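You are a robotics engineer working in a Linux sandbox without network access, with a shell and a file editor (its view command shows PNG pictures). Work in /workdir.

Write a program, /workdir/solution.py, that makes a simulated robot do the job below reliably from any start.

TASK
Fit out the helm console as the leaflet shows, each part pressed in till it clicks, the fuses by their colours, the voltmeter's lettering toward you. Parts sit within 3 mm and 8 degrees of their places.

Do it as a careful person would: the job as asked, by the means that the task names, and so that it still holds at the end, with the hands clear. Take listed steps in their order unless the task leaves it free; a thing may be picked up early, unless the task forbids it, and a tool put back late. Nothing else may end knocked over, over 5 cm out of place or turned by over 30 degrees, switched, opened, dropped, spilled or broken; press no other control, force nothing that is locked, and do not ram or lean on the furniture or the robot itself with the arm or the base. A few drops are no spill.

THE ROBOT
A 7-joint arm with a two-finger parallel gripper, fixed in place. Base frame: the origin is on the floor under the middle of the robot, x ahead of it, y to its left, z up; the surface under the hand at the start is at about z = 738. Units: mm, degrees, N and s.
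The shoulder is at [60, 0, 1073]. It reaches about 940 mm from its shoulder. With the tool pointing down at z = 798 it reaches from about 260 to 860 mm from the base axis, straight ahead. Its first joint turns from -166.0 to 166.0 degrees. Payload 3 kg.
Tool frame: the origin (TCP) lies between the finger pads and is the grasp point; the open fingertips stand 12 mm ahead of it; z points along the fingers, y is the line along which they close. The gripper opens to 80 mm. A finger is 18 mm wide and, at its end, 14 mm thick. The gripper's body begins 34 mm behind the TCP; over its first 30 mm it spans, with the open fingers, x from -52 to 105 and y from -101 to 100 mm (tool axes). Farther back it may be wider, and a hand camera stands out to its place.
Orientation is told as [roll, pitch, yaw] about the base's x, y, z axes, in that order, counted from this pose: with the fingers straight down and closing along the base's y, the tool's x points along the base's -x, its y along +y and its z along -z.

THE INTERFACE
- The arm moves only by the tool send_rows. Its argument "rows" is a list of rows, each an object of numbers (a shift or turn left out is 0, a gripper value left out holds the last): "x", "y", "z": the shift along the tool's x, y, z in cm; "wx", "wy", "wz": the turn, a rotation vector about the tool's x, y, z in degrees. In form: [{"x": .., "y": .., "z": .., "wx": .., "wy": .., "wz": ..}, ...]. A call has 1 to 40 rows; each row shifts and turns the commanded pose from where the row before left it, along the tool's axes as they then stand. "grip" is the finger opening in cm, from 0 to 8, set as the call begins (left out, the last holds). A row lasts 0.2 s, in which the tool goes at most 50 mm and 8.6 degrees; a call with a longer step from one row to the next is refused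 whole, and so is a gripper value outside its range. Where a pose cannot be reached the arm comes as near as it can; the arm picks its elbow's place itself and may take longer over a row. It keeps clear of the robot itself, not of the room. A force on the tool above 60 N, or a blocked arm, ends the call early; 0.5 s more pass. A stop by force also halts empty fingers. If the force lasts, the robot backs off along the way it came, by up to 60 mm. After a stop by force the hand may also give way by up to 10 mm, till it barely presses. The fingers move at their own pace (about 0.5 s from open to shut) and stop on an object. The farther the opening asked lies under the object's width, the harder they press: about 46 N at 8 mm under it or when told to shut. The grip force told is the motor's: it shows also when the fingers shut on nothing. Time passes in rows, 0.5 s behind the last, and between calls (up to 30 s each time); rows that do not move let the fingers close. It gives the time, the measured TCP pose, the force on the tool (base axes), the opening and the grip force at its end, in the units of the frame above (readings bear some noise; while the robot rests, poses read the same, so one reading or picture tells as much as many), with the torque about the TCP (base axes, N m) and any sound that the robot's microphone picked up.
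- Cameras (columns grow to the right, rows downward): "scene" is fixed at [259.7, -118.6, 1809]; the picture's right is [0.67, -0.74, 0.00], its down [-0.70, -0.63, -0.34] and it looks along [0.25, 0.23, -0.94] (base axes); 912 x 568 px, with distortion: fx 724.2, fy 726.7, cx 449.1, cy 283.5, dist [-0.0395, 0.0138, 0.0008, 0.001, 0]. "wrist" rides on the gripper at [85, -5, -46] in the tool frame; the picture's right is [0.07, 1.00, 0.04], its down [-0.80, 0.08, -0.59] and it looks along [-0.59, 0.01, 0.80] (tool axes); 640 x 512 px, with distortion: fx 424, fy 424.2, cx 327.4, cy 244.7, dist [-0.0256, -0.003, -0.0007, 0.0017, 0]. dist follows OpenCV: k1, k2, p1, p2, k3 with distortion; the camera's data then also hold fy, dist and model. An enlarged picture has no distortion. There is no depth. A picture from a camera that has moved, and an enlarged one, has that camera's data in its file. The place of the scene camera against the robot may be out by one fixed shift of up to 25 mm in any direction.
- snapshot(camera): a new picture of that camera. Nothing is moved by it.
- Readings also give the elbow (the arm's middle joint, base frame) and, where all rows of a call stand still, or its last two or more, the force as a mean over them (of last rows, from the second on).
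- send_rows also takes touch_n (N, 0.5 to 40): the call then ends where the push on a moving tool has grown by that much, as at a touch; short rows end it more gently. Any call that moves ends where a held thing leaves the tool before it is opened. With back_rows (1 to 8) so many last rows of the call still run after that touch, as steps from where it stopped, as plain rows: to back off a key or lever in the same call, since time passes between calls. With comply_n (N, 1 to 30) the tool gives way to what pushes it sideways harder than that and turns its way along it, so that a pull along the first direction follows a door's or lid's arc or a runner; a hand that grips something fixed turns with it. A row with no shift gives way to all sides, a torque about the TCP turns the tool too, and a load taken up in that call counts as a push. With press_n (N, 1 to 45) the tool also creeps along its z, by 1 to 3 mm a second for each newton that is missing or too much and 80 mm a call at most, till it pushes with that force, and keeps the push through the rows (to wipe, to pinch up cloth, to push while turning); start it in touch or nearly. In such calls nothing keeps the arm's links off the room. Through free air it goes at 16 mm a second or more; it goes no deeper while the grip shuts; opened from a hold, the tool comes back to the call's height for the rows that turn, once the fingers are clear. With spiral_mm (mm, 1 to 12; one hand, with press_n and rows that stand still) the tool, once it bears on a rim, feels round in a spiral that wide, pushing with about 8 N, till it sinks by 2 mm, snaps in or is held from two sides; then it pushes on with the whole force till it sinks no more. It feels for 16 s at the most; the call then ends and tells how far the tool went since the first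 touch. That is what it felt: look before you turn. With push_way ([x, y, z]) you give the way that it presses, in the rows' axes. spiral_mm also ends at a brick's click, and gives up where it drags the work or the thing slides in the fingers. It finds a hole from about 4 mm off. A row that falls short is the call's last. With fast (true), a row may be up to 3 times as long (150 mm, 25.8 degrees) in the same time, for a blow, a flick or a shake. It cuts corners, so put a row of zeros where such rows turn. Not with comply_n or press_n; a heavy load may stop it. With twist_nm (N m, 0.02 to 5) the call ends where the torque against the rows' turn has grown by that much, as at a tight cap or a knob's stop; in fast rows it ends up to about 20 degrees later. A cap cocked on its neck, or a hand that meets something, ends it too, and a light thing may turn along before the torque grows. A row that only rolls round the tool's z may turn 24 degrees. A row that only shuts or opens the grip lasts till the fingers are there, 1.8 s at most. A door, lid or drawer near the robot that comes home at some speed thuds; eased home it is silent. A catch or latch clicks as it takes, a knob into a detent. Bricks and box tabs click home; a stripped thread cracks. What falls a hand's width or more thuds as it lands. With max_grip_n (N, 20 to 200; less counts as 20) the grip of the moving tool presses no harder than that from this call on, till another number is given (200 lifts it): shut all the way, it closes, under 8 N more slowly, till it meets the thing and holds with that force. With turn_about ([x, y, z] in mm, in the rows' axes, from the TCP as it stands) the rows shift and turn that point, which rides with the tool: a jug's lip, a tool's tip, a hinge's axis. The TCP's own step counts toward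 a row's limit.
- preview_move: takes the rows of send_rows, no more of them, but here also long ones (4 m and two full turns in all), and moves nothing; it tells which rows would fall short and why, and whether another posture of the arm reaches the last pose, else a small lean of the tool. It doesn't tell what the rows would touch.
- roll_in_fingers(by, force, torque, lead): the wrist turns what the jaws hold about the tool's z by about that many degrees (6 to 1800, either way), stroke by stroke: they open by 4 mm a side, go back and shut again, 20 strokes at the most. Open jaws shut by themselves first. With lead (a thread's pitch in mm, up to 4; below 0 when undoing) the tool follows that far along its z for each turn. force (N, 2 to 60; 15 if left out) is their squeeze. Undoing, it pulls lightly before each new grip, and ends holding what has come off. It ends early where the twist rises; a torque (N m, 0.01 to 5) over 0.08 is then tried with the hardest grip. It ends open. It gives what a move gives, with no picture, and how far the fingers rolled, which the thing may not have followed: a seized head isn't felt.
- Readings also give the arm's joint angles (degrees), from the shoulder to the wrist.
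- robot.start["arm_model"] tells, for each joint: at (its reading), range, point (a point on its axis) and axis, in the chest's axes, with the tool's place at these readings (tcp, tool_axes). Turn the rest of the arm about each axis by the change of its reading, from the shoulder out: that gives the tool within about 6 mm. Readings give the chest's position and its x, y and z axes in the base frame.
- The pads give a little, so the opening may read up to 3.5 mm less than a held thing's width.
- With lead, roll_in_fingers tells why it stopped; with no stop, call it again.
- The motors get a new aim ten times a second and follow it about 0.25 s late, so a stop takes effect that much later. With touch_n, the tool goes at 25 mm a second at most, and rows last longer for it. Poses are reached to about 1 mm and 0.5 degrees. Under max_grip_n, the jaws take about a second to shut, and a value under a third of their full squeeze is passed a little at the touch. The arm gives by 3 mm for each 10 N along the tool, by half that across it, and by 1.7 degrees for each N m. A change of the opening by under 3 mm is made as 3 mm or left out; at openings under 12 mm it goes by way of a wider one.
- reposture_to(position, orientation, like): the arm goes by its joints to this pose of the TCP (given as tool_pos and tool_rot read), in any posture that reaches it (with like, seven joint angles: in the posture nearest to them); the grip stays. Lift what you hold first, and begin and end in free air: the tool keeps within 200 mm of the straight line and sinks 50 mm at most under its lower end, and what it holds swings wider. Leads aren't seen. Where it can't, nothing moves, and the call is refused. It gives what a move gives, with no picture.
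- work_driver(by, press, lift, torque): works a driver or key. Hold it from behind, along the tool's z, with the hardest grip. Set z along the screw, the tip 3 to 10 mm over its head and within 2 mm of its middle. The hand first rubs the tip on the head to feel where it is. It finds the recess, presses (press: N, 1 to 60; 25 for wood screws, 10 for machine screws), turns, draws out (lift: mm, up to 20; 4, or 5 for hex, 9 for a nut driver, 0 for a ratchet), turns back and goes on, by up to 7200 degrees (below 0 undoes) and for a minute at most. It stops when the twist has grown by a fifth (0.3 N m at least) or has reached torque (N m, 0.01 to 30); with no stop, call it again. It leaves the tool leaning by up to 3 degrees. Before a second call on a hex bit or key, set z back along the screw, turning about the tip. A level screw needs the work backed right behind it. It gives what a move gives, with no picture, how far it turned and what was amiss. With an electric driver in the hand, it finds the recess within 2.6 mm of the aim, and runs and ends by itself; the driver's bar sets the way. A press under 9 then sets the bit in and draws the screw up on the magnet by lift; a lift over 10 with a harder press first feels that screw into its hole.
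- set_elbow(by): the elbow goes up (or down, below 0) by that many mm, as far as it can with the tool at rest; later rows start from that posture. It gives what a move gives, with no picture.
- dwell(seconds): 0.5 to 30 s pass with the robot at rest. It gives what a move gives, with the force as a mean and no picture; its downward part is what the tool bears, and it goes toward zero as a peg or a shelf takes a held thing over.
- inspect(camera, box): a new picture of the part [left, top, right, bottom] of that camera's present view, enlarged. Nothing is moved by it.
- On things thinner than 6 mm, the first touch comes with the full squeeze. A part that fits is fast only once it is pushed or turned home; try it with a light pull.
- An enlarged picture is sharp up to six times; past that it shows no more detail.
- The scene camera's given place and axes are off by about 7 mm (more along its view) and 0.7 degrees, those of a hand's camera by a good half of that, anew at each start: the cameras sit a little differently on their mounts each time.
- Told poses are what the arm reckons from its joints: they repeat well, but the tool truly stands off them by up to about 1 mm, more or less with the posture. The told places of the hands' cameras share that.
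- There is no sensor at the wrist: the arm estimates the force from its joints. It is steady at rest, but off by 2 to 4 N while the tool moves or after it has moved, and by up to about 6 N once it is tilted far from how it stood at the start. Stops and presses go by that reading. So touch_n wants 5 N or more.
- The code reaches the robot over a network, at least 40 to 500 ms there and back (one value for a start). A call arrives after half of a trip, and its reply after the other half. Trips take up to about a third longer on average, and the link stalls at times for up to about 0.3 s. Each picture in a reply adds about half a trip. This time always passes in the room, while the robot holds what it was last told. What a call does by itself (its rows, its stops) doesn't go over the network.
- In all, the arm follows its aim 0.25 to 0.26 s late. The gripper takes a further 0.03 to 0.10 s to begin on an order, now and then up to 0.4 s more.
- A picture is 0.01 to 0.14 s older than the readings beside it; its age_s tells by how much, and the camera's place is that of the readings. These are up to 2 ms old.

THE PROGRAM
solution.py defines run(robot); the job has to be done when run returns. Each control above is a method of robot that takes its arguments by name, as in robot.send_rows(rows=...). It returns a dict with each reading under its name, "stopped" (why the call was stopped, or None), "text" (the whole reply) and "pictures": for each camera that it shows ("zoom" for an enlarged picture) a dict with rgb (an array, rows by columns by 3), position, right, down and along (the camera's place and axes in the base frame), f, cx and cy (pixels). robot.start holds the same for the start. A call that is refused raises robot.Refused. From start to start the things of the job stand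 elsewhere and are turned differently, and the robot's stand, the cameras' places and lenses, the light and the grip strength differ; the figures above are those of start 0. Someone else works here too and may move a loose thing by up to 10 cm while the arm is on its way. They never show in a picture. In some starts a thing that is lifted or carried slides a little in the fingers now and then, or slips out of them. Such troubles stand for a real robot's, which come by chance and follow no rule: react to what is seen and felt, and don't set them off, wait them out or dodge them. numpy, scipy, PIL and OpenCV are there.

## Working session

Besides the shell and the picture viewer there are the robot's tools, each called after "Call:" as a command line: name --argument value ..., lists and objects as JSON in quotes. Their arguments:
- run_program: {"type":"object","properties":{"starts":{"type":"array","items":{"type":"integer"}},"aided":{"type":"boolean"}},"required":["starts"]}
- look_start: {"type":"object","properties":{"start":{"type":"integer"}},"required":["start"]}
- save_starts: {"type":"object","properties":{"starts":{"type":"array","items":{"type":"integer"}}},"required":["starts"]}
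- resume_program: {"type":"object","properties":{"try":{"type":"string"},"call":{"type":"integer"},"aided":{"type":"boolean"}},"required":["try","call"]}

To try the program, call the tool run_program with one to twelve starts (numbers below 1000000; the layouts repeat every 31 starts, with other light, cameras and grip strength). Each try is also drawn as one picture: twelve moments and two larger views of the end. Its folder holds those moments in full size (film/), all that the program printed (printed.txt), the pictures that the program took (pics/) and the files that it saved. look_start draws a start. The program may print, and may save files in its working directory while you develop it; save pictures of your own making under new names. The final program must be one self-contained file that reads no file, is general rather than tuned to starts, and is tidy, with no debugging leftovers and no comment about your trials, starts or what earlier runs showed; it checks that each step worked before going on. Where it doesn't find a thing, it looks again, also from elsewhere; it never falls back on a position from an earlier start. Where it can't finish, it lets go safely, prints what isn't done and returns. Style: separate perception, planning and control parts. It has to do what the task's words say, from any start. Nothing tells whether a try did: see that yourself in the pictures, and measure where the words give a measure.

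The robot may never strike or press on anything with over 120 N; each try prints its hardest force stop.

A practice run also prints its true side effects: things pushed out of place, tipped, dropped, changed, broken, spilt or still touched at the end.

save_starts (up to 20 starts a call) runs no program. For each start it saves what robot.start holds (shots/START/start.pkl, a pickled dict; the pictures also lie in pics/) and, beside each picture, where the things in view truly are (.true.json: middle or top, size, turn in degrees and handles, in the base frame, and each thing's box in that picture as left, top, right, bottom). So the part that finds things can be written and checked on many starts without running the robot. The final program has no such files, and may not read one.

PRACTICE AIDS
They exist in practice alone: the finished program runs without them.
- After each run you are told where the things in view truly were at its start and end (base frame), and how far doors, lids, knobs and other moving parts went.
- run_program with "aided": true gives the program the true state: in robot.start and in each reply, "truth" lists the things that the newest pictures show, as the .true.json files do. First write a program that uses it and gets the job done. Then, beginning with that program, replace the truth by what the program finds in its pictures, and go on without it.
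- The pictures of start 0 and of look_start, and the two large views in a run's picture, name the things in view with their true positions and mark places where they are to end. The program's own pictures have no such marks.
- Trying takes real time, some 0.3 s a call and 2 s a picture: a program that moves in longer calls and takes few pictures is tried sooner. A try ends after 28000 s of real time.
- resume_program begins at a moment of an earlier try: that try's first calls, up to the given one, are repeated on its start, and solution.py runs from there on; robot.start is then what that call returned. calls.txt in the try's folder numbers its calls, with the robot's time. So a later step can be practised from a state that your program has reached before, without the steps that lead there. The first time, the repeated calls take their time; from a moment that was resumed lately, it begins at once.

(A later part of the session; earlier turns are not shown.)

```bash
cd /workdir; wc -l src/*; cat src/h_job.py
```

```text
   183 src/a_geometry.py
   162 src/b_kit.py
   240 src/c_vision.py
   475 src/d_things.py
   311 src/e_planning.py
   374 src/f_grasps.py
   146 src/g_arm.py
   481 src/h_job.py
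  2372 total
from g_arm import *  # BUILD-DROP
from f_grasps import *  # BUILD-DROP


# ======================================================================================
# Control: looking over the bench
# ======================================================================================

# Eye and target in the console's frame, and the camera's spin
HIGH_VIEWS = [((0, -40, 400), (0, 0, 0), 0), ((-40, -40, 330), (0, 0, 0), -80),
              ((-70, -70, 190), (-20, 0, 0), -35), ((70, -70, 190), (20, 0, 0), 35),
              ((40, -40, 330), (0, 0, 0), 80)]
LOW_VIEWS = [((130, 0, 80), (-30, 0, 0), 90), ((0, -150, 80), (0, 10, 0), 0),
             ((-130, 0, 80), (30, 0, 0), -90)]
ROOM_VIEWS = [((-60, -120, 420), (-420, 0, -40), 0), ((0, -120, 400), (0, 260, 20), 0),
              ((60, -120, 420), (380, 0, -40), 0)]


class Scout:
    """Carries the camera about, to measure the console and the room and to find the parts."""

    def __init__(self, arm):
        self.arm, self.bench, self.first_guess = arm, None, None

    def motion(self):
        return Motion(self.arm.model, Obstacles.of(self.bench) if self.bench else self.first_guess)

    def travel(self, posture):
        """Goes to a posture by a clear route."""
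        route = self.motion().route(self.arm.joints, posture, self.arm.gap, self.arm.load())
        try:
            if route is None:
                raise NoWay('no clear way was found')
            for stop in route:
                self.arm.swing(stop)
        except NoWay:
            self.arm.model.barred.append(posture)
            raise

    def look(self, eye, target, spin=0.0):
        """A picture of a target from as near a wanted place as the arm gets, or None."""
        postures = self.motion().viewpoints(self.arm.camera, target, np.linalg.norm(eye - target),
                                            eye - target, spin)
        for posture in itertools.islice(postures, 6):
            with contextlib.suppress(NoWay):
                self.travel(posture)
                return self.arm.look()
        return None

    def stand_back(self, bearing):
        """Holds the hand high and near the robot, with the camera facing a bearing."""
        tool = (shift(self.arm.model.shoulder[:2], ROUGH_TABLE_Z + 430) @ turn(Z, bearing)
                @ shift(400, 0, 0) @ turn(Y, 12) @ TOOL_DOWN)
        for posture in self.arm.model.postures(tool)[:1]:
            with contextlib.suppress(NoWay):
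                self.arm.swing(posture)

    def sightings(self):
        """The console's rough pose and scale, as seen from one bearing after another."""
        scene, shoulder = View(self.arm.robot.start['pictures']['scene']), self.arm.model.shoulder
        aim = heading(scene.on_level(scene.centre, ROUGH_TABLE_Z) - shoulder)
        self.stand_back(heading(self.arm.pose[:3, 3] - shoulder))
        for side in (0, 15, -15, 30, -30, 45):
            self.stand_back(aim + side)
            if found := find_console(self.arm.look(), ROUGH_TABLE_Z):
                yield found

    def measure_bench(self):
        """Finds the console, calibrates the camera on it and measures the room."""
        def pictures(wanted):
            views = [self.look(apply(console, eye), apply(console, target), spin)
                     for eye, target, spin in wanted]
            return [view for view in views if view]

        for console, scale in self.sightings():
            self.first_guess = Obstacles(console[2, 3] - PANEL[2], [
                box_around(CONSOLE.points * scale, console),
                box_around(block(700, 300, -PANEL[2], 220, (0, 340)), console)])
            if len(views := pictures(HIGH_VIEWS)) < 3:
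                continue
            console, scale, mount, agreement = calibrate(
                views, console, scale, (24, 20, 16, 12, 10, 8, 6, 4, 3, 2, 1, 1))
            if agreement > 0.62:
                self.arm.mount = mount
                console, scale, self.arm.mount, _ = calibrate(
                    views + pictures(LOW_VIEWS), console, scale, (4, 3, 2, 2, 1.5, 1, 1))
                self.bench = Bench(console, scale, views + pictures(ROOM_VIEWS))
                return
        raise Setback('the console was not found')

    def scan(self, point, height=300, aside=(0, 0)):
        """Looks down on a point of the table and takes note of what lies there."""
        target = np.array([*point[:2], self.bench.table_z])
        view = self.look(target + self.bench.table[:3, :3] @ (*aside, height), target)
        if view:
            self.bench.update(view, self.arm.look)

    def survey(self, height=400, aside=(0, 0)):
        """The scans that cover the table patch by patch."""
        room, spacing = self.bench.room, 0.7 * height
        low, high = room.low + spacing / 2, room.high - (spacing / 2, 270)
        xs, ys = (np.linspace(a, b, round((b - a) / spacing) + 1) for a, b in zip(low, high))
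        return [(apply(self.bench.table, (x, y, 0)), height, aside)
                for column, x in enumerate(xs) for y in ys[::-1 if column % 2 else 1]]

    def search(self, seat):
        """Seeks a missing part: all over the table, among the doubtful things, then closer."""
        def second_looks():
            for thing in list(self.bench.loose):
                if thing.score < SURE or thing.kind is seat.kind or not thing.kind.holds:
                    thing.score = thing.sight = 0.0
                    yield thing.middle, 240

        scans = itertools.chain(self.survey(400, (-60, 60)), second_looks(), self.survey(280, (60, 0)))
        self.bench.sought = seat
        while self.bench.is_short_of(seat) and (scan := next(scans, None)):
            self.scan(*scan)
        self.bench.sought = None

    def find_stray(self, seat):
        """Seeks a missing part on the console."""
        first = self.bench.first_view
        view = self.look(first.eye, first.on_level(first.centre, self.bench.console[2, 3]))
        return view and self.bench.stray(view, seat)


# ======================================================================================
# Control: taking, carrying and pressing in one part
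# ======================================================================================

class Fitter:
    """Carries out the planner's moves, checking each step by eye and by feel."""

    TAPS = 14

    def __init__(self, arm, scout):
        self.arm, self.scout, self.bench = arm, scout, scout.bench
        self.down = None        # gravity in tool axes when the held part was last seen

    def back_out(self):
        self.arm.move(shift(PICK_HOVER * way_out(self.arm.aim)) @ self.arm.aim)

    def let_go(self, opening):
        """Releases the held part, backs out and makes sure that it has stayed behind."""
        arm, held = self.arm, self.arm.held
        arm.release(opening)
        self.back_out()
        arm.grip(0, held.kind.squeeze)
        if arm.gap > 1:
            arm.hold(held)
            raise Setback('the part has clung to the fingers')

    def hover_over(self, thing, posture, opening):
        """Brings the hand over a part and makes sure that the part is still there."""
        arm, bench = self.arm, self.bench
        arm.grip(opening)
        self.scout.travel(posture)
        bench.update(arm.look(), arm.look)
        if thing not in bench.loose or not bench.confirm(thing, arm.look):
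            raise Setback('the part is not as it was seen')

    def reach(self, thing, tool):
        """Goes in to a tool pose at a part, and makes sure once more that it has not moved."""
        arm, seen = self.arm, thing.middle
        if arm.move(shift(25 * way_out(tool)) @ tool, 5, touch_n=8):
            arm.move(tool, 3, touch_n=7)
        if apart(arm.pose, tool)[0] > 2.5:
            self.back_out()
            raise Setback('the fingers met something')
        sight_line = unit(seen - (arm.pose @ arm.camera)[:3, 3])
        if (not self.bench.confirm(thing, arm.look)
                or np.linalg.norm(np.cross(thing.middle - seen, sight_line)) > 3):
            self.back_out()
            raise Setback('the part has moved')

    def drag(self, thing, drag):
        arm, bench, seen = self.arm, self.bench, thing.middle
        self.hover_over(thing, drag.posture, 0)
        tool = shift(thing.middle - seen) @ drag.tool
        self.reach(thing, shift(0, 0, 12) @ tool)
        missed = arm.move(shift(0, 0, -8) @ tool, 1.5, touch_n=6)
        if missed or apply(arm.pose, finger_points(0))[:, 2].min() < bench.table_z + 2:
            self.back_out()
            raise Setback('the fingertips missed the part')
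        bend, start = 7 * arm.model.give(arm.joints, Z), arm.pose
        arm.move(nudged(arm.aim, -bend), 1)
        arm.move(shift(drag.way) @ arm.aim, 5, touch_n=20)
        arm.move(nudged(arm.aim, 2 * bend), 2)
        self.back_out()
        bench.loose.remove(thing)
        self.scout.scan(thing.middle + difference(start, arm.pose)[:3] - PICK_HOVER * way_out(tool))

    def take(self, planner, carry):
        arm, thing, grasp = self.arm, planner.thing, carry.grasp
        self.hover_over(thing, carry.pick.posture, carry.pick.opening)
        stop = planner.renewed().on_table(thing.pose, grasp, margin=0.7)
        if not stop:
            raise Setback('there is no room for the hand')
        arm.grip(stop.opening)
        tool, pose = thing.pose @ grasp.tool, thing.pose
        self.reach(thing, shift(0, 0, 3 * grasp.on_table) @ tool)
        if not planner.seat.takes(thing):
            self.back_out()
            raise Setback('from close by, the part has another colour')
        if grasp.on_table:
            arm.rise(-10, 1, touch_n=6)
            pose = shift(0, 0, arm.pose[2, 3] - tool[2, 3]) @ pose
        arm.grip(0, thing.kind.squeeze)
        if not (-8 if thing.kind.soft else -4) < arm.gap - grasp.width < 1.5 or arm.gap < 0.7:
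            arm.grip(stop.opening)
            self.back_out()
            raise Setback('the grasp missed')
        error = difference(np.eye(4), inverse(arm.pose) @ pose @ grasp.tool) * (1, 0, 1, 0, 1, 0)
        self.bench.loose.remove(thing)
        arm.hold(Thing(thing.kind, thing.shape, twist(error) @ inverse(grasp.tool), thing.colour))
        self.down = None
        self.check_hold()
        arm.rise(10, 5)
        arm.move(shift(PICK_HOVER * way_out(tool)) @ tool)

    def pluck(self, thing, pickup):
        """Lifts a stray part off the console, by feel."""
        arm = self.arm
        arm.grip(pickup.pick.opening)
        self.scout.travel(pickup.pick.posture)
        if arm.move(shift(0, 0, 30) @ pickup.tool, 5, touch_n=8):
            arm.move(shift(0, 0, -8) @ pickup.tool, 1.5, touch_n=6)
        arm.grip(0, thing.kind.squeeze)
        if arm.gap < 0.7 or not arm.rise(PICK_HOVER, 3, touch_n=12):
            arm.grip(pickup.pick.opening)
            self.back_out()
            raise Setback('the stray part did not come')
        arm.hold(replace(thing, pose=inverse(pickup.grasp.tool)))

    def feel_hold(self):
        if not self.arm.holds():
            raise Setback('the part slipped out of the fingers')

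    def check_hold(self):
        """Sees how the part lies in the fingers now."""
        arm, held, down = self.arm, self.arm.held, -self.arm.pose[2, :3]
        self.feel_hold()
        view = arm.look(apply(arm.pose, held.middle), held.shape.radius + 5, past_load=False)
        view.blockers += self.bench.blockers()
        shape = squeezed(held, arm.gap) if held.kind.soft else held.shape
        downs = () if self.down is None else np.linspace(self.down, down, 3)
        pose, agreement = fit_in_hand(view, shape, arm.pose @ held.pose, arm.pose, downs)
        self.down = down
        if agreement > 0.5:
            held.pose = inverse(arm.pose) @ pose

    def set_down(self, stop):
        arm, bench, held = self.arm, self.bench, self.arm.held
        self.scout.travel(stop.posture)
        bench.update(arm.look(), arm.look)
        self.check_hold()
        tool, obstacles = stop.pose @ inverse(held.pose), Obstacles.of(bench)
        if obstacles.gap(apply(tool, finger_points(round(stop.opening)))) < 0:
            raise Setback('something lies where the part was to be set down')
        if arm.move(shift(0, 0, 10) @ tool, 5, touch_n=8):
            arm.move(shift(0, 0, -6) @ tool, 1.5, touch_n=6)
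        self.feel_hold()
        self.let_go(stop.opening)

    def sight_console(self):
        """The shift from the console as it is known to the console as the camera sees it from
        here, which cancels the arm's error."""
        view, bench = self.arm.look(), self.bench
        view.blockers += [(thing.shape, thing.pose) for thing in bench.fitted]
        pose, agreement = fit_pose(view, bench.shape, bench.console, (1, 1, 0.7, 0.1, 0.1, 0.2),
                                   (2.5, 1.5, 1, 0.7), count=1500, pivot=self.arm.pose[:3, 3])
        return pose @ inverse(bench.console) if agreement > 0.4 else np.eye(4)

    def line_up(self, planner, grasp):
        """Brings the held part over its seat; gives the stop there and the tool's pose at home."""
        arm, held = self.arm, self.arm.held
        for _ in range(4):
            if np.any(np.greater(apart(held.pose, inverse(grasp.tool)), (2.5, 4))):
                grasp = replace(grasp, tool=inverse(held.pose))
            if not (stop := planner.at_seat(grasp)):
                break
            self.scout.travel(stop.posture)
            correction, before = self.sight_console(), held.pose
            self.check_hold()
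            if np.all(np.less(apart(held.pose, before), (2.5, 4))):
                return stop, correction @ stop.pose @ inverse(held.pose)
        raise Setback('the part has slid too far in the fingers')

    def tap(self, home, proud):
        """Lowers the held part onto its seat; gives how far over home it comes to bear."""
        arm, kind, clicks = self.arm, self.arm.held.kind, self.arm.clicks
        rim = home[2, 3] + kind.entry
        if arm.move(shift(0, 0, kind.entry + 8) @ home, 5, touch_n=9):
            arm.move(shift(0, 0, proud - 1) @ home, 1.5, touch_n=7)
        if arm.clicks == clicks:
            arm.push(14, rim - kind.lead - 1)
        if arm.clicks == clicks and kind.bladed and rim - kind.lead < arm.pose[2, 3] < rim - 0.5:
            arm.push(46, rim - kind.lead - 0.5)
        self.feel_hold()
        return 0 if arm.clicks > clicks else arm.pose[2, 3] - home[2, 3]

    def feel_in(self, planner, grasp):
        """Taps with the held part along a widening spiral till it sinks below its seat's rim.

        Gives the stop there and the tool's pose at home.
        """
        kind, missed = planner.kind, []
        spots = [apply(turn(Z, 137.5 * k), kind.play * np.sqrt(k) * X) for k in range(self.TAPS)]
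        for _ in range(self.TAPS):
            (stop, home), spot = self.line_up(planner, grasp), spots.pop(0)
            height = self.tap(shift(spot) @ home, stop.proud)
            missed = sorted(missed + [(height, spot)], key=lambda tap: tap[0])
            rim = min(missed[-2][0] + 0.3, kind.entry + 1) if len(missed) > 2 else kind.entry
            if height < rim - kind.lead:
                return stop, home
            if missed[0][0] < rim - kind.lead:      # the rim lies higher than it seemed at first
                spots.insert(0, missed.pop(0)[1])
            self.arm.rise(max(PLACE_HOVER - 12 - height, 5), 10)
        raise Setback('the part does not enter its seat')

    def insert(self, planner, grasp):
        """Sets the held part into its seat, and presses it as far home as the grasp allows."""
        arm, seat, held, clicks = self.arm, planner.seat, self.arm.held, self.arm.clicks
        stop, home = self.feel_in(planner, grasp)
        if arm.clicks == clicks:
            arm.push(46, home[2, 3] + (stop.proud + 0.4 if stop.proud else -2.5))
        self.let_go(stop.opening)
        seat.part = replace(held, pose=self.bench.console @ shift(seat.place))
        seat.done = arm.clicks > clicks

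    def press(self, seat, pinch):
        """Presses a part home from straight above: pinched by its sides, which keeps it upright,
        or with the shut fingertips."""
        arm = self.arm
        stop = PartPlanner(arm.model, self.bench, seat.part, seat).to_press(arm.joints, pinch)
        if not stop:
            raise Setback('there is no room to press')
        arm.grip(stop.opening)
        self.scout.travel(stop.posture)
        home, clicks = self.sight_console() @ stop.pose, arm.clicks
        arm.move(shift(0, 0, seat.kind.entry + (-1 if pinch else 4)) @ home, 4, touch_n=8)
        if pinch:
            arm.grip(0, 20)
            arm.grip(0)
        is_there = not pinch or arm.gap > stop.opening / 3
        if is_there:
            arm.move(shift(0, 0, -2) @ home, 1.5, touch_n=7)
            if arm.clicks == clicks:
                arm.push(52, home[2, 3] - 3)
        proud = arm.pose[2, 3] - home[2, 3]
        arm.grip(stop.opening)
        self.back_out()
        seat.done = arm.clicks > clicks or (not pinch and abs(proud) < 1)
        if not seat.done and (not is_there if pinch else proud < -2.5):
            seat.part = None
            raise Setback('the part is not in its seat')


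# ======================================================================================
# Control: the job
# ======================================================================================

class Job:
    """Fills the seats in the leaflet's order, looking again and trying anew after a setback."""

    ATTEMPTS = 16

    def __init__(self, robot):
        self.arm, self.mishaps = Arm(robot), (Setback, robot.Refused)
        self.scout = Scout(self.arm)
        self.scout.measure_bench()
        self.bench, self.fitter = self.scout.bench, Fitter(self.arm, self.scout)
        self.scans = self.scout.survey()        # the looks at the table that are due
        self.shunned = []                       # tool poses in which something has failed
        self.planned = None                     # the last move, and its planner

    def work(self):
        for step in self.bench.steps:
            for seat in step:
                self.fill(seat)
            if not all(seat.done for seat in step):
                return

    def fill(self, seat):
        for _ in range(self.ATTEMPTS):
            try:
                if seat.done or not self.attempt(seat):
                    return
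            except self.mishaps as mishap:
                print(f'{seat}: {mishap}')

    def attempt(self, seat):
        """Makes one move towards filling a seat; tells whether there may be more to make."""
        self.free_hand()
        while self.scans:
            self.scout.scan(*self.scans.pop())
        if not seat.part:
            self.planned = self.plan(seat)
            if not self.planned:
                return False
            self.carry_out(*self.planned)
        for pinch in (not seat.kind.stands, not seat.kind.stands, False):
            if seat.part and not seat.done:
                self.fitter.press(seat, pinch)
        if seat.part and not seat.done:
            seat.part = None
            raise Setback('it did not click')
        return True

    def plan(self, seat):
        """The next move for a seat, with its planner; or None."""
        self.scout.search(seat)
        if self.bench.is_short_of(seat) and (stray := self.scout.find_stray(seat)):
            planner = PartPlanner(self.arm.model, self.bench, stray, seat, self.shunned)
            if pickup := planner.off_console():
                return pickup, planner
        return next_move(self.arm.model, self.bench, seat, self.shunned)

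    def carry_out(self, move, planner):
        fitter, thing = self.fitter, planner.thing
        try:
            if isinstance(move, Drag):
                fitter.drag(thing, move)
            elif not isinstance(move, Carry):
                fitter.pluck(thing, move)
            elif move.to_seat:
                fitter.take(planner, move)
                fitter.insert(planner, move.grasp)
            else:
                fitter.take(planner, move)
                fitter.set_down(move.place)
                self.bench.add(Thing(thing.kind, thing.shape, move.place.pose, thing.colour, SURE))
        except self.mishaps:
            if self.arm.holds():
                self.shunned.append(move.place.pose @ move.grasp.tool)
            elif planner.seat.takes(thing):
                self.shunned.append(move.tool)
                self.scans.append((thing.middle,))
                self.bench.loose = [other for other in self.bench.loose if other is not thing]
            raise

    def free_hand(self):
        """Puts a part that is still held down on the table, or notes where it was lost."""
        arm = self.arm
        if arm.holds():
            pickup, planner = self.planned
            stop = planner.renewed().put_aside(pickup.grasp) or pickup.pick
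            self.scans.append((stop.pose[:3, 3],))
            self.fitter.set_down(stop)
        elif arm.held:
            arm.held = None
            self.scans.append((arm.pose[:3, 3],))
            arm.rise(40)

    def leave(self):
        """Lets go of all, and takes the hand clear."""
        arm, middle = self.arm, self.bench.console[:3, 3]
        with contextlib.suppress(*self.mishaps):
            self.free_hand()
        with contextlib.suppress(*self.mishaps):
            if arm.holds():
                arm.rise(self.bench.table_z - arm.pose[2, 3], 5, touch_n=6)
                self.fitter.let_go(arm.gap + 10)
            self.scout.look(middle + 330 * Z, middle)

    def report(self):
        left = [str(seat) for seat in self.bench.seats if not seat.done]
        print('Not fitted: ' + ', '.join(left) if left else 'All parts are pressed home.')


def run(robot):
    try:
        job = Job(robot)
    except (Setback, robot.Refused) as mishap:
        print(f'Nothing is fitted: {mishap}')
        return
    try:
        job.work()
    finally:
        job.leave()
        job.report()
```

```bash
cd /workdir; cat dev/x2.py; cat dev/build.py; cat dev/trace.py; cat dev/ed.py
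```

```text
def _work(self):
    for seat in self.bench.steps[0]: self.fill(seat)
Job.work = _work
def _report(self):
    b = self.bench
    print([s.done for s in b.steps[0]], [(apply(inverse(b.console), t['centre']).round(1).tolist()[2], t.get('tilt')) for t in _STATE['truth'] if 'blade' in t['name'] and t['centre'][2] > b.console[2, 3]], round(14.9 * b.scale, 1))
Job.report = _report
import sys,glob,re
def build(files,out='/workdir/solution.py'):
    t=''
    for f in files:
        s=''.join(l for l in open(f) if 'BUILD-DROP' not in l)
        t+=('\n\n' if t else '')+s.strip('\n')+'\n'
    open(out,'w').write(t)
if __name__=='__main__':
    build([f for k in sys.argv[1] for f in glob.glob(f'/workdir/src/{k}_*.py')]+sys.argv[2:])
import time as _time, pickle as _pickle
np.set_printoptions(suppress=True, precision=1, linewidth=170)
_LOG = open('log.txt', 'w')
_STATE = {'pic': 0, 'call': 0}
def log(*a):
    print(f"[{_STATE['call']}]", *a, file=_LOG, flush=True)
class _Robot:
    def __init__(self, robot):
        self._r, self.start, self.Refused = robot, robot.start, robot.Refused
    def __getattr__(self, name):
        def call(**k):
            r = getattr(self._r, name)(**k)
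            _STATE['call'] += 1
            if 'tool_pos' in r:
                extra = {a: b for a, b in r.items() if a not in self.start and a != 'truth' and 'mean' not in a and 'joints allow' not in a and 'stopped in' not in a and 'so far' not in a}
                log('   ', name[:4], {a: round(b, 2) for a, b in k.items() if a in ('touch_n', 'press_n', 'spiral_mm', 'grip', 'comply_n')} or '', np.array(r['tool_pos']), 'F', np.array(r['force']), 'gap', r['finger_gap'], (r['stopped'] or '').split(';')[0].replace('the force on the tool changed by as much as was asked', 'touch'), extra or '')
            if 'truth' in r: _STATE['truth'] = r['truth']; _pickle.dump((_STATE['call'], r['truth']), open('truth.pk', 'ab'))
            return r
        return call
def _wrap(owner, name, after=None, before=None):
    f = owner[name] if isinstance(owner, dict) else getattr(owner, name)
    def g(*a, **k):
        if before: before(*a, **k)
        t = _time.process_time()
        r = f(*a, **k)
        _STATE['dt'] = round(_time.process_time() - t, 1)
        if after: after(r, *a, **k)
        return r
    owner.__setitem__(name, g) if isinstance(owner, dict) else setattr(owner, name, g)
def _overlay(view, shape, poses, tag):
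    im = view.rgb.copy()
    for pose, col in zip(poses, ((255, 0, 255), (0, 255, 0))):
        p = apply(pose, shape.edge_points(*shape.seen_edges(apply(inverse(pose), view.eye), 1500 if shape.radius > 100 else 400))[0])
        for u in view.project(p[view.shows(p)]): cv2.circle(im, (u * 8).round().astype(int), 9, col, -1, cv2.LINE_AA, 3)
    cv2.putText(im, f"{_STATE['call']} {tag}", (5, 28), 0, 1, (255, 255, 0), 2)
    cv2.imwrite(f"dbg_{_STATE['call']:04d}_{tag.split()[0]}.jpg", im[..., ::-1])
def _lean(T): return round(angle_between(T[:3, 2], -Z))
def _plan(r, p):
    log('PLAN', p.seat, apply(inverse(p.bench.console), p.thing.middle), 'up', p.thing.pose[2, :3], r and (('drag', _lean(r.tool), r.way) if isinstance(r, Drag) else (r.to_seat, 'w', round(r.grasp.width), 'lean', _lean(r.tool), _lean(r.place.pose @ r.grasp.tool), 'cost', np.array([r.grasp.cost, r.pick.cost, r.place.cost, r.cost]), 'proud', round(float(r.place.proud), 1))), _STATE['dt'], 's')
_wrap(PartPlanner, 'plan', _plan)
def _inhand(r, view, shape, pose, tool, downs):
    usual = len(downs)
    _pickle.dump((_STATE['call'], _STATE['job'].arm.held.kind.name, pose, tool, _STATE['job'].arm.gap, usual, r), open('inhand.pk', 'ab'))
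    log('INHAND', difference(np.eye(4), inverse(tool) @ r[0] @ inverse(pose) @ tool), 'origin', r[0][:3, 3] - pose[:3, 3], round(r[1], 2)); _overlay(view, shape, (pose, r[0]), 'hand %.2f' % r[1])
_wrap(globals(), 'fit_in_hand', _inhand)
_wrap(Fitter, 'sight_console', lambda r, f: log('CONSOLE', apply(r, f.arm.pose[:3, 3]) - f.arm.pose[:3, 3]))
_wrap(Bench, 'confirm', lambda r, b, t, e: log('CONFIRM', t.kind.name, r, difference(_STATE['p'], t.pose)), lambda b, t, e: _STATE.update(p=t.pose))
_wrap(Bench, 'add', lambda r, b, t: log('ADD', t.colour, t.kind and t.kind.name, apply(inverse(b.console), t.middle), round(t.score, 2), t.shape.high * 2 if not t.kind else t.pose[2, :3]))
for _n in ('take', 'set_down', 'insert', 'press', 'drag', 'pluck'):
    _wrap(Fitter, _n, lambda r, *a, n=_n: log('END', n, r), lambda *a, n=_n: log('BEGIN', n))
_wrap(Fitter, 'line_up', lambda r, f, p, g: log('HOME', r[1][:3, 3], p.seat, 'lean', _lean(r[1]), 'proud', round(float(r[0].proud), 1), 'entry', round(p.kind.entry, 1)))
_wrap(PartPlanner, 'to_press', lambda r, p, *j: r and log('HOME', r.pose[:3, 3], p.seat, 'press'))
_wrap(Fitter, 'tap', lambda r, f, h, p: log('TAP', f.arm.held.kind.name, h[:3, 3], 'below rim %.1f' % (f.arm.held.kind.entry - r)))
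_wrap(globals(), 'calibrate', lambda r, v, *a: log('CALIB', len(v), r[0][:3, 3], round(r[1], 4), difference(np.eye(4), r[2]).round(2).tolist(), round(r[3], 2)))
def _stray(r, b, view, seat):
    log('STRAY', r and (apply(inverse(b.console), r.middle), r.shape.high * 2))
    if r: _overlay(view, r.shape, (r.pose,), 'stray')
_wrap(Bench, 'stray', _stray)
_wrap(PartPlanner, 'off_console', lambda r, p: log('PLUCK', r and (round(r.grasp.width), r.grasp.tool[2, 3] - 12, round(r.grasp.cost, 1), round(r.pick.cost, 1)), _STATE['dt']))
_wrap(Job, 'fill', lambda r, j, s: log('SEAT', s, s.done))
_wrap(Scout, 'scan', None, lambda s, p, *a: log('SCAN', apply(inverse(s.bench.console), p), a))
_wrap(Setback, '__init__', lambda r, s, *a: log('SETBACK', *a))
import sys as _sys, types as _types
_home = Job.__module__
_sol = _sys.modules['sol'] = _types.ModuleType('sol')
for _k, _v in list(globals().items()):
    if isinstance(_v, type) and _v.__module__ == _home:
        _v.__module__ = 'sol'; setattr(_sol, _k, _v)
def checkpoint(job, *extra):
    robot, job.arm.robot, lens, reply = job.arm.robot, None, job.arm.lens, job.arm.reply
    job.arm.reply = None; lens.rgb = lens.smooth = None
    fv = job.bench.first_view; keep, fv.smooth = fv.smooth, None
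    _pickle.dump((job, *extra), open(f"ck{_STATE['call']:04d}.pkl", 'wb'))
    fv.smooth = keep
    job.arm.robot, job.arm.reply = robot, reply
_wrap(Job, 'attempt', None, lambda job, *a: (_STATE.update(job=job), checkpoint(job)))
def restore(robot, path):
    job, *extra = _pickle.load(open(path, 'rb'))
    _STATE.update(call=int(path[-8:-4]), job=job)
    job.arm.robot = _Robot(robot); job.mishaps = (Setback, robot.Refused)
    fv = job.bench.first_view; fv.smooth = cv2.GaussianBlur(fv.rgb.astype(np.float32), (0, 0), 0.9)
    if 'tool_pos' in robot.start: job.arm._read(robot.start)
    if not hasattr(job.arm, 'aim'): job.arm.aim = job.arm.pose
    return job, *extra
_run = run
def run(robot):
    _run(_Robot(robot))
    log('cpu', _time.process_time())
def sub(p,a,b):
    s=open(p).read(); assert s.count(a)==1,(p,a,s.count(a)); open(p,'w').write(s.replace(a,b))
def span(p,a,b,new):
    s=open(p).read(); assert s.count(a)==1,(p,a,s.count(a)); i=s.index(a); j=s.index(b,i) if b else len(s); open(p,'w').write(s[:i]+new+s[j:])
A,B,C,D,E,F,G,H=['/workdir/src/'+n+'.py' for n in 'a_geometry b_kit c_vision d_things e_planning f_grasps g_arm h_job'.split()]
```

```bash
cd /workdir; cat src/f_grasps.py
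```

```text
from e_planning import *  # BUILD-DROP


# ======================================================================================
# Planning: grasps, and carrying a part to its seat or to a better place
# ======================================================================================

LEANS = (0, 10, 20, 28, 34, 40, 45, 49, 52, 55, 58)
PICK_HOVER, PLACE_HOVER = 65, 60
CLEARING = 250      # how far a neighbour is taken away from a part that it hems in


@dataclass(eq=False)
class Grasp:
    tool: np.ndarray        # the tool's pose in the part's frame
    width: float
    cost: float
    on_table: bool          # the part is so thin that the fingertips have to feel for the table


@dataclass(eq=False)
class Stop:
    """One end of a carry: the part's pose there, and the posture from which the hand goes in."""
    pose: np.ndarray
    posture: np.ndarray
    opening: float
    cost: float
    proud: float = 0.0      # how far above that pose the hand has to let go


@dataclass(eq=False)
class Pickup:
    grasp: Grasp
    pick: Stop

    @property
    def tool(self):
        return self.pick.pose @ self.grasp.tool


@dataclass(eq=False)
class Carry(Pickup):
    place: Stop
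    to_seat: bool
    cost: float             # of this carry and of all that is left to do with the part


@dataclass(eq=False)
class Drag:
    """Drawing a part over the table, under the shut fingertips."""
    tool: np.ndarray        # with the fingertips on the part
    posture: np.ndarray
    way: np.ndarray
    cost: float = 30.0


def way_out(tool):
    """The direction from which the hand comes to a part: between the vertical and its own axis."""
    return unit(Z - tool[:3, 2])


def lean_of(tool):
    return angle_between(tool[:3, 2], -Z)


def lean_cost(lean):
    return abs(lean) / 50 + (lean / 55) ** 2


def held_face(kind, axis, solid):
    """The points of what the fingers hold, its width, and how low and high they may reach."""
    shape = kind.shape
    if solid is None:
        foot = shape.points[shape.points[:, 2] < shape.low[2] + 0.1]
        return foot * (1, 1, 0) + shape.middle * Z, np.ptp(shape.points[:, 2]), -np.inf, np.inf
    face = shape.solids[solid]
    width, level = np.ptp(face[:, axis]), face[:, 2].mean()
    wider = [s[:, 2] for s in shape.solids if np.ptp(s[:, axis]) > width + 2]
    return (face, width, max((z.max() + 1 for z in wider if z.mean() < level), default=-np.inf),
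            min((z.min() - 1 for z in wider if z.mean() > level), default=np.inf))


def grasps(kind, up, height, to_fit):
    """The ways to take a part whose origin lies at a height above its support, best first.

    up: the vertical in the part's frame; to_fit: whether its lower end has to stay free.
    """
    thin = np.ptp(kind.shape.points @ up) < 8
    spins = range(0, 180, 15) if not kind.spins and abs(up[2]) > 0.9 else [0]
    found = []
    for rank, (axis, solid) in enumerate(kind.holds):
        face, width, floor, ceiling = held_face(kind, axis, solid)
        if abs(up[axis]) > 0.2 or (to_fit and solid is None):
            continue
        floor = max(floor, kind.finger_floor) if to_fit else floor
        middle, closing = (face.min(0) + face.max(0)) / 2, np.eye(3)[axis]
        pads = np.array([(x, 0, z) for x in (-9, 9) for z in (-12, FINGERTIP)])
        for side, lean in itertools.product((1, -1), {*LEANS, *np.negative(LEANS)}):
            along = apply(turn(closing, lean), unit(closing * up[axis] - up))
            axes = np.column_stack([np.cross(side * closing, along), side * closing, along])
            lowest = min(np.min(finger_points(round(width) + 8) @ axes.T @ up) - (0 if thin else 2),
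                         np.min(HAND_POINTS @ axes.T @ up) - (1.1 if thin else 3.5))
            levels = pads @ axes[2]
            limits = [(up, -height - lowest), (Z, floor - levels.min()), (-Z, levels.max() - ceiling)]
            for aside in (0, -6, 6) if abs(lean) <= 20 and not to_fit else (0,):
                place = middle - 3 * along + aside * axes[:, 0]
                for normal, least in limits * 3:
                    slide = normal - closing * normal[axis]
                    place = place + slide * max(0, least - normal @ place) / max(slide @ slide, 0.1)
                outline = cv2.convexHull(((face - place) @ axes[:, ::2]).astype(np.float32))
                area = cv2.intersectConvexConvex(outline, PAD.astype(np.float32))[0]
                share = area / min(cv2.contourArea(outline), 200)
                if share > 0.17 and all(normal @ place > least - 0.1 for normal, least in limits):
                    cost = (lean_cost(lean) + 1.4 * max(0, np.log(0.8 / share)) + 0.1 * rank
                            + abs(aside) / 8 + (solid is None) * (2 if thin else 0.5))
                    found += [Grasp(turn(Z, spin) @ pose_of(axes, place), width, cost, thin)
                              for spin in spins]
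    return sorted(found, key=lambda grasp: grasp.cost)


class PartPlanner:
    """Plans the next move of one part: to its seat if it can be, else to a better place.

    shunned: tool poses in which taking or fitting a part has failed.
    """

    REGRASP_COST = 1.5

    def __init__(self, model, bench, thing, seat, shunned=()):
        self.bench, self.thing, self.seat, self.kind = bench, thing, seat, thing.kind
        self.obstacles = Obstacles.of(bench, thing)
        self.motion = Motion(model, self.obstacles)
        self.shunned, self.seated = shunned, {}

    def renewed(self):
        """The same planner, for the bench as it is known now."""
        return PartPlanner(self.motion.model, self.bench, self.thing, self.seat, self.shunned)

    def plan(self):
        """The cheapest carry, or a drag if the part cannot be taken where it lies; or None."""
        direct = self.straight_to_seat()
        carry = self.to_better_place(direct.cost if direct else np.inf) or direct
        return carry if carry and carry.pick.cost < 6 else self.drag() or carry

    def _distrust(self, tool):
        return 3 * sum(np.all(np.less(apart(tool, other), (15, 20))) for other in self.shunned)

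    def _grasps(self, to_fit):
        pose, holder = self.thing.pose, self.thing.holder
        support = holder.points[:, 2].max() if holder else self.bench.table_z
        return grasps(self.kind, pose[2, :3], pose[2, 3] - support, to_fit)

    def on_table(self, pose, grasp, margin=2.0):
        """The stop for taking the part from a pose on the table, or leaving it there; or None."""
        tool = pose @ grasp.tool
        hover = PICK_HOVER * way_out(tool)
        for spare, least in ((12, max(5, margin)), (7, margin)):
            gap = self.obstacles.swept_gap(tool, grasp.width + spare, hover, least)
            if gap >= least:
                found = self.motion.posture(tool, hover)
                return found and Stop(pose, found[0], grasp.width + spare,
                                      found[1] + max(0, 10 - gap) / 4 + self._distrust(tool))
        return None

    def at_seat(self, grasp):
        """The stop for fitting the part in a grasp, or None."""
        if grasp not in self.seated:
            place = self.bench.console @ shift(self.seat.place)
            stops = [self._seat_stop(place @ twin @ self._tipped(grasp), grasp)
                     for twin in self.kind.twins() if lean_of(grasp.tool) < 65]
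            self.seated[grasp] = min(filter(None, stops), key=lambda stop: stop.cost, default=None)
        return self.seated[grasp]

    def _tipped(self, grasp):
        """A flat part goes into its slot a little tipped, which lifts the hand off the console."""
        if not grasp.on_table:
            return np.eye(4)
        foot = shift(0, 0, -self.kind.entry)
        return foot @ turn(np.cross(Z, grasp.tool[:3, 2]), 6) @ inverse(foot)

    def _seat_stop(self, pose, grasp):
        kind, opening, graze = self.kind, grasp.width + 6, 1.8 * grasp.on_table
        for proud in np.linspace(0, min(0.6 * kind.entry, kind.entry - kind.lead - 1), 9):
            tool = shift(0, 0, proud) @ pose @ grasp.tool
            if all(self.obstacles.hand_gap(shift(0, 0, up) @ tool, opening, graze) > margin
                   for up, margin in ((0, 1), (12, 2))):
                found = self.motion.posture(tool, (PLACE_HOVER - proud) * Z)
                seen_end_on = grasp.on_table and lean_of(grasp.tool) > 48
                cost = (lean_cost(lean_of(tool)) + self._distrust(tool) + 4 * seen_end_on
                        + (0.5 if kind.stands else 3) * (proud > 0) + 2 * proud / kind.entry)
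                return found and Stop(pose, found[0], opening, found[1] + cost, proud)
        return None

    def to_press(self, joints, pinch):
        """The stop, with the tool's pose, for pressing the part home in its seat; or None."""
        (_, half_width, height), stops = self.kind.shape.high, []
        opening, level = (2 * half_width + 22, 0.35 * height) if pinch else (0, height)
        for yaw in range(0, 360, 180 if pinch else 90):
            tool = self.thing.pose @ shift(0, 0, level + FINGERTIP) @ turn(Z, yaw) @ TOOL_DOWN
            if self.obstacles.hand_gap(tool, opening) > 2 and (
                    found := self.motion.posture(tool, PLACE_HOVER * Z)):
                cost = found[1] + np.abs(found[0] - joints).max() / 200
                stops.append(Stop(tool, found[0], opening, cost))
        return min(stops, key=lambda stop: stop.cost, default=None)

    def straight_to_seat(self):
        best, limit = None, np.inf
        for grasp in self._grasps(to_fit=True):
            pick = grasp.cost < limit and self.on_table(self.thing.pose, grasp)
            place = pick and grasp.cost + pick.cost < limit and self.at_seat(grasp)
            if place and grasp.cost + pick.cost + place.cost < limit:
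                best = Carry(grasp, pick, place, True, grasp.cost + pick.cost + place.cost)
                limit = best.cost - 0.25
        return best

    def _layings(self, grasp, lyings):
        """The ways to lay the part on an open table from a grasp: (cost, pose, ways on)."""
        for (rest, ways_on), twin in itertools.product(lyings, (0, 180)[:self.kind.spins or 2]):
            pose = rest @ turn(Z, twin)
            tool = pose @ grasp.tool
            if abs(tool[2, 1]) < 0.2 and Obstacles(0, []).hand_gap(tool, grasp.width + 8) > 0:
                cost = grasp.cost + lean_cost(lean_of(tool)) + self.REGRASP_COST + ways_on[0][0]
                yield cost, pose, ways_on

    def _lyings(self):
        """The ways in which the part may be left lying, each with its cheapest ways on from
        there: (cost, grasp) to fit it, or to turn it more nearly upright."""
        lyings = []
        for rest in sorted(self.kind.rests[not self.kind.stands:], key=lambda r: -r[2, 2]):
            fitting = filter(self.at_seat, grasps(self.kind, rest[2, :3], rest[2, 3], True))
            ways_on = [(g.cost + self.at_seat(g).cost, g) for g in itertools.islice(fitting, 8)]
            better = [lying for lying in lyings if lying[0][2, 2] > rest[2, 2] + 0.3]
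            if better:
                ways_on += [(cost, g) for g in grasps(self.kind, rest[2, :3], rest[2, 3], False)
                            for cost, _, _ in self._layings(g, better)]
            if ways_on:
                lyings.append((rest, sorted(ways_on, key=lambda way: way[0])[:6]))
        return lyings

    def _free_spots(self, away_from):
        """Places on the table with room around them and within easy reach: (cost, point)."""
        bench, spots, chosen = self.bench, [], []
        ends = np.array([self.thing.middle, apply(bench.console, self.seat.place)])
        for x, y in itertools.product(*(np.arange(low + 80, high - 80, 25)
                                        for low, high in zip(bench.room.low, bench.room.high))):
            spot = apply(bench.table, (x, y, 0))
            space = self.obstacles.gap(spot[None] + 2 * Z, cap=200) - self.kind.shape.radius
            reach = np.linalg.norm((spot - self.motion.model.shoulder)[:2])
            if (space > 15 and 330 < reach < 700
                    and all(np.linalg.norm(spot - point) > CLEARING for point in away_from)):
                detour = np.linalg.norm(ends - spot, axis=1).sum() - np.linalg.norm(np.diff(ends.T))
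                spots.append((detour / 500 + max(0, 1 - space / 80) + ((reach - 500) / 300) ** 2, spot))
        for cost, spot in sorted(spots, key=lambda s: s[0]):
            if all(np.linalg.norm(spot - other) > 60 for _, other in chosen):
                chosen.append((cost, spot))
        return chosen

    def to_better_place(self, limit=np.inf, away_from=()):
        """A carry that leaves the part where, and lying how, it is easier to fit; or None if
        none stays under a cost."""
        lyings, options = self._lyings() if limit > self.REGRASP_COST + 1 else [], []
        for grasp in self._grasps(to_fit=False):
            layings = [laying for laying in self._layings(grasp, lyings) if laying[0] < limit]
            if layings and (pick := self.on_table(self.thing.pose, grasp)):
                options += [(pick.cost + cost, grasp, pick, *laying) for cost, *laying in layings]
        options.sort(key=lambda option: option[0])
        spots = self._free_spots(away_from) if options else []
        trials = sorted(((option[0] + spot[0] + 0.2 * rank, option, spot)
                         for rank, option in enumerate(options) for spot in spots),
                        key=lambda trial: trial[0])
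        best = None
        for count, (_, option, (spot_cost, spot)) in enumerate(trials[:200]):
            option_cost, grasp, pick, lying, ways_on = option
            for yaw in range(0, 360, 20):
                pose, cost = shift(spot) @ turn(Z, yaw) @ lying, option_cost + spot_cost
                place = cost + 0.05 * count < limit and self.on_table(pose, grasp, margin=4)
                if place and cost + place.cost < limit:
                    cost += place.cost + min((toll - ways_on[0][0] + stop.cost for toll, g in ways_on
                                              if (stop := self.on_table(pose, g, margin=4))),
                                             default=np.inf)
                    if cost < limit:
                        best, limit = Carry(grasp, pick, place, False, cost), cost - 0.2
        return best

    def put_aside(self, grasp):
        """The stop for leaving the part on a free spot, tilted as it was found; or None."""
        foot = shift(self.thing.middle[:2], self.thing.points[:, 2].min())
        stops = (self.on_table(shift(spot) @ turn(Z, yaw) @ inverse(foot) @ self.thing.pose, grasp, 4)
                 for _, spot in self._free_spots(()) for yaw in range(0, 360, 20))
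        return min(itertools.islice(filter(None, stops), 20), key=lambda s: s.cost, default=None)

    def off_console(self):
        """A pickup from straight above, for a stray part of which only a box is known; or None."""
        pickups, thickness = [], self.thing.shape.high[2]
        for yaw, height, spare in itertools.product(range(0, 360, 15), (2, 5, 9, 16, 24, 32), (0, 12)):
            tool = shift(0, 0, height + FINGERTIP) @ turn(Z, yaw) @ TOOL_DOWN
            width, skew = np.ptp(self.thing.shape.points @ tool[:3, 1]), abs((yaw + 45) % 90 - 45)
            snags = [self.obstacles.hand_gap(self.thing.pose @ tool, gap - 3) < 0
                     for gap in (width, thickness)]
            cost = height / 3 + skew / 15 + width / 30 - spare / 6 + snags[1] * thickness / 4
            grasp = Grasp(tool, width + spare, cost, True)
            if (grasp.width + 12 < FULL_GAP and not snags[0]
                    and (pick := self.on_table(self.thing.pose, grasp, margin=0.5))):
                pickups.append(Pickup(grasp, pick))
        return min(pickups, key=lambda p: p.grasp.cost + p.pick.cost, default=None)

    def _touches(self):
        """Tool poses with the shut fingertips on top of the part, each with its hover posture."""
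        points, touches = self.thing.points, []
        top = points[points[:, 2] > points[:, 2].max() - 1.5]
        top = np.append((top.min(0) + top.max(0))[:2] / 2, top[:, 2].max())
        manners = itertools.product((0, 15, -15, 30, -30, 45, -45), (0, 15, -15, 30, -30), (0, 5, -5))
        for effort, pitch, roll, aside in sorted(
                (lean_cost(np.hypot(p, 1.5 * r)) + abs(a) / 8, p, r, a) for p, r, a in manners):
            if sum(touch[0] < effort + 1.5 for touch in touches) > 8:
                break
            for yaw in range(0, 360, 15):
                tool = self.bench.table @ turn(Z, yaw) @ turn(Y, pitch) @ turn(X, roll) @ TOOL_DOWN
                tips = apply(tool, rectangle(18, 28, FINGERTIP, (aside, 0)))
                tool = shift(top - tips[tips[:, 2] < tips[:, 2].min() + 1].mean(0)) @ tool
                hover = PICK_HOVER * way_out(tool)
                gap = self.obstacles.swept_gap(tool, 0, hover, 2)
                if gap >= 2 and (found := self.motion.posture(tool, hover)):
                    cost = effort + found[1] + max(0, 10 - gap) / 4 + self._distrust(tool)
                    touches.append((cost, tool, found[0]))
        return sorted(touches, key=lambda touch: touch[0])

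    def _slides(self, length):
        """The clear shifts of the part over the table that have some length, roomiest first."""
        points = apply(self.thing.pose, box_skin(self.kind.shape, 6))
        needed = min(self.obstacles.gap(points) - 0.3, 3)
        ways = [(self.bench.table @ turn(Z, yaw))[:3, 0] for yaw in range(0, 360, 10)]
        ways = [length * way for way in ways if self.bench.room.holds(points + length * way, 15).all()
                and all(self.obstacles.gap(points + k * way) > needed for k in range(length, 0, -5))]
        return sorted(ways, key=lambda way: -self.obstacles.gap(points + way, cap=200))

    def drag(self):
        """A drag that brings the part to where it can be taken, or None."""
        touches = [] if self.thing.holder else self._touches()
        options, best, limit = self._grasps(to_fit=False)[:60], None, np.inf
        for length in (30, 60, 100, 160, 240) if touches else ():
            for way in self._slides(length):
                cost, pose, taking = length / 60 + touches[0][0], shift(way) @ self.thing.pose, np.inf
                for grasp in options:
                    if grasp.cost + 0.3 < min(taking, limit - cost):
                        stop = self.on_table(pose, grasp, margin=8)
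                        taking = min(taking, grasp.cost + stop.cost) if stop else taking
                for effort, tool, posture in touches:
                    if (length / 60 + taking + effort < limit
                            and self.obstacles.swept_gap(tool, 0, way, 2) >= 2
                            and self.motion.follow(posture, shift(way) @ tool) is not None):
                        best, limit = Drag(tool, posture, way), length / 60 + taking + effort - 0.3
        return best


def next_move(model, bench, seat, shunned):
    """The next move towards filling a seat, with its planner; or None.

    If no part for the seat can be moved, a part of the kit that lies near it is cleared away.
    """
    parts = bench.parts_for(seat)
    planners = [PartPlanner(model, bench, part, seat, shunned) for part in parts]
    moves = [(move, planner) for planner in planners if (move := planner.plan())]
    if moves:
        return min(moves, key=lambda pair: pair[0].cost)
    pairs = [(np.linalg.norm(part.middle - other.middle), part, other)
             for part, other in itertools.product(parts, bench.loose) if other not in parts]
    for distance, part, other in sorted(pairs, key=lambda pair: pair[0]):
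        its_seat = next((s for s in bench.seats if s.takes(other) and not s.part), None)
        if its_seat and distance < CLEARING - 20:
            planner = PartPlanner(model, bench, other, its_seat, shunned)
            if move := planner.to_better_place(away_from=[part.middle]) or planner.drag():
                return move, planner
    return None
```

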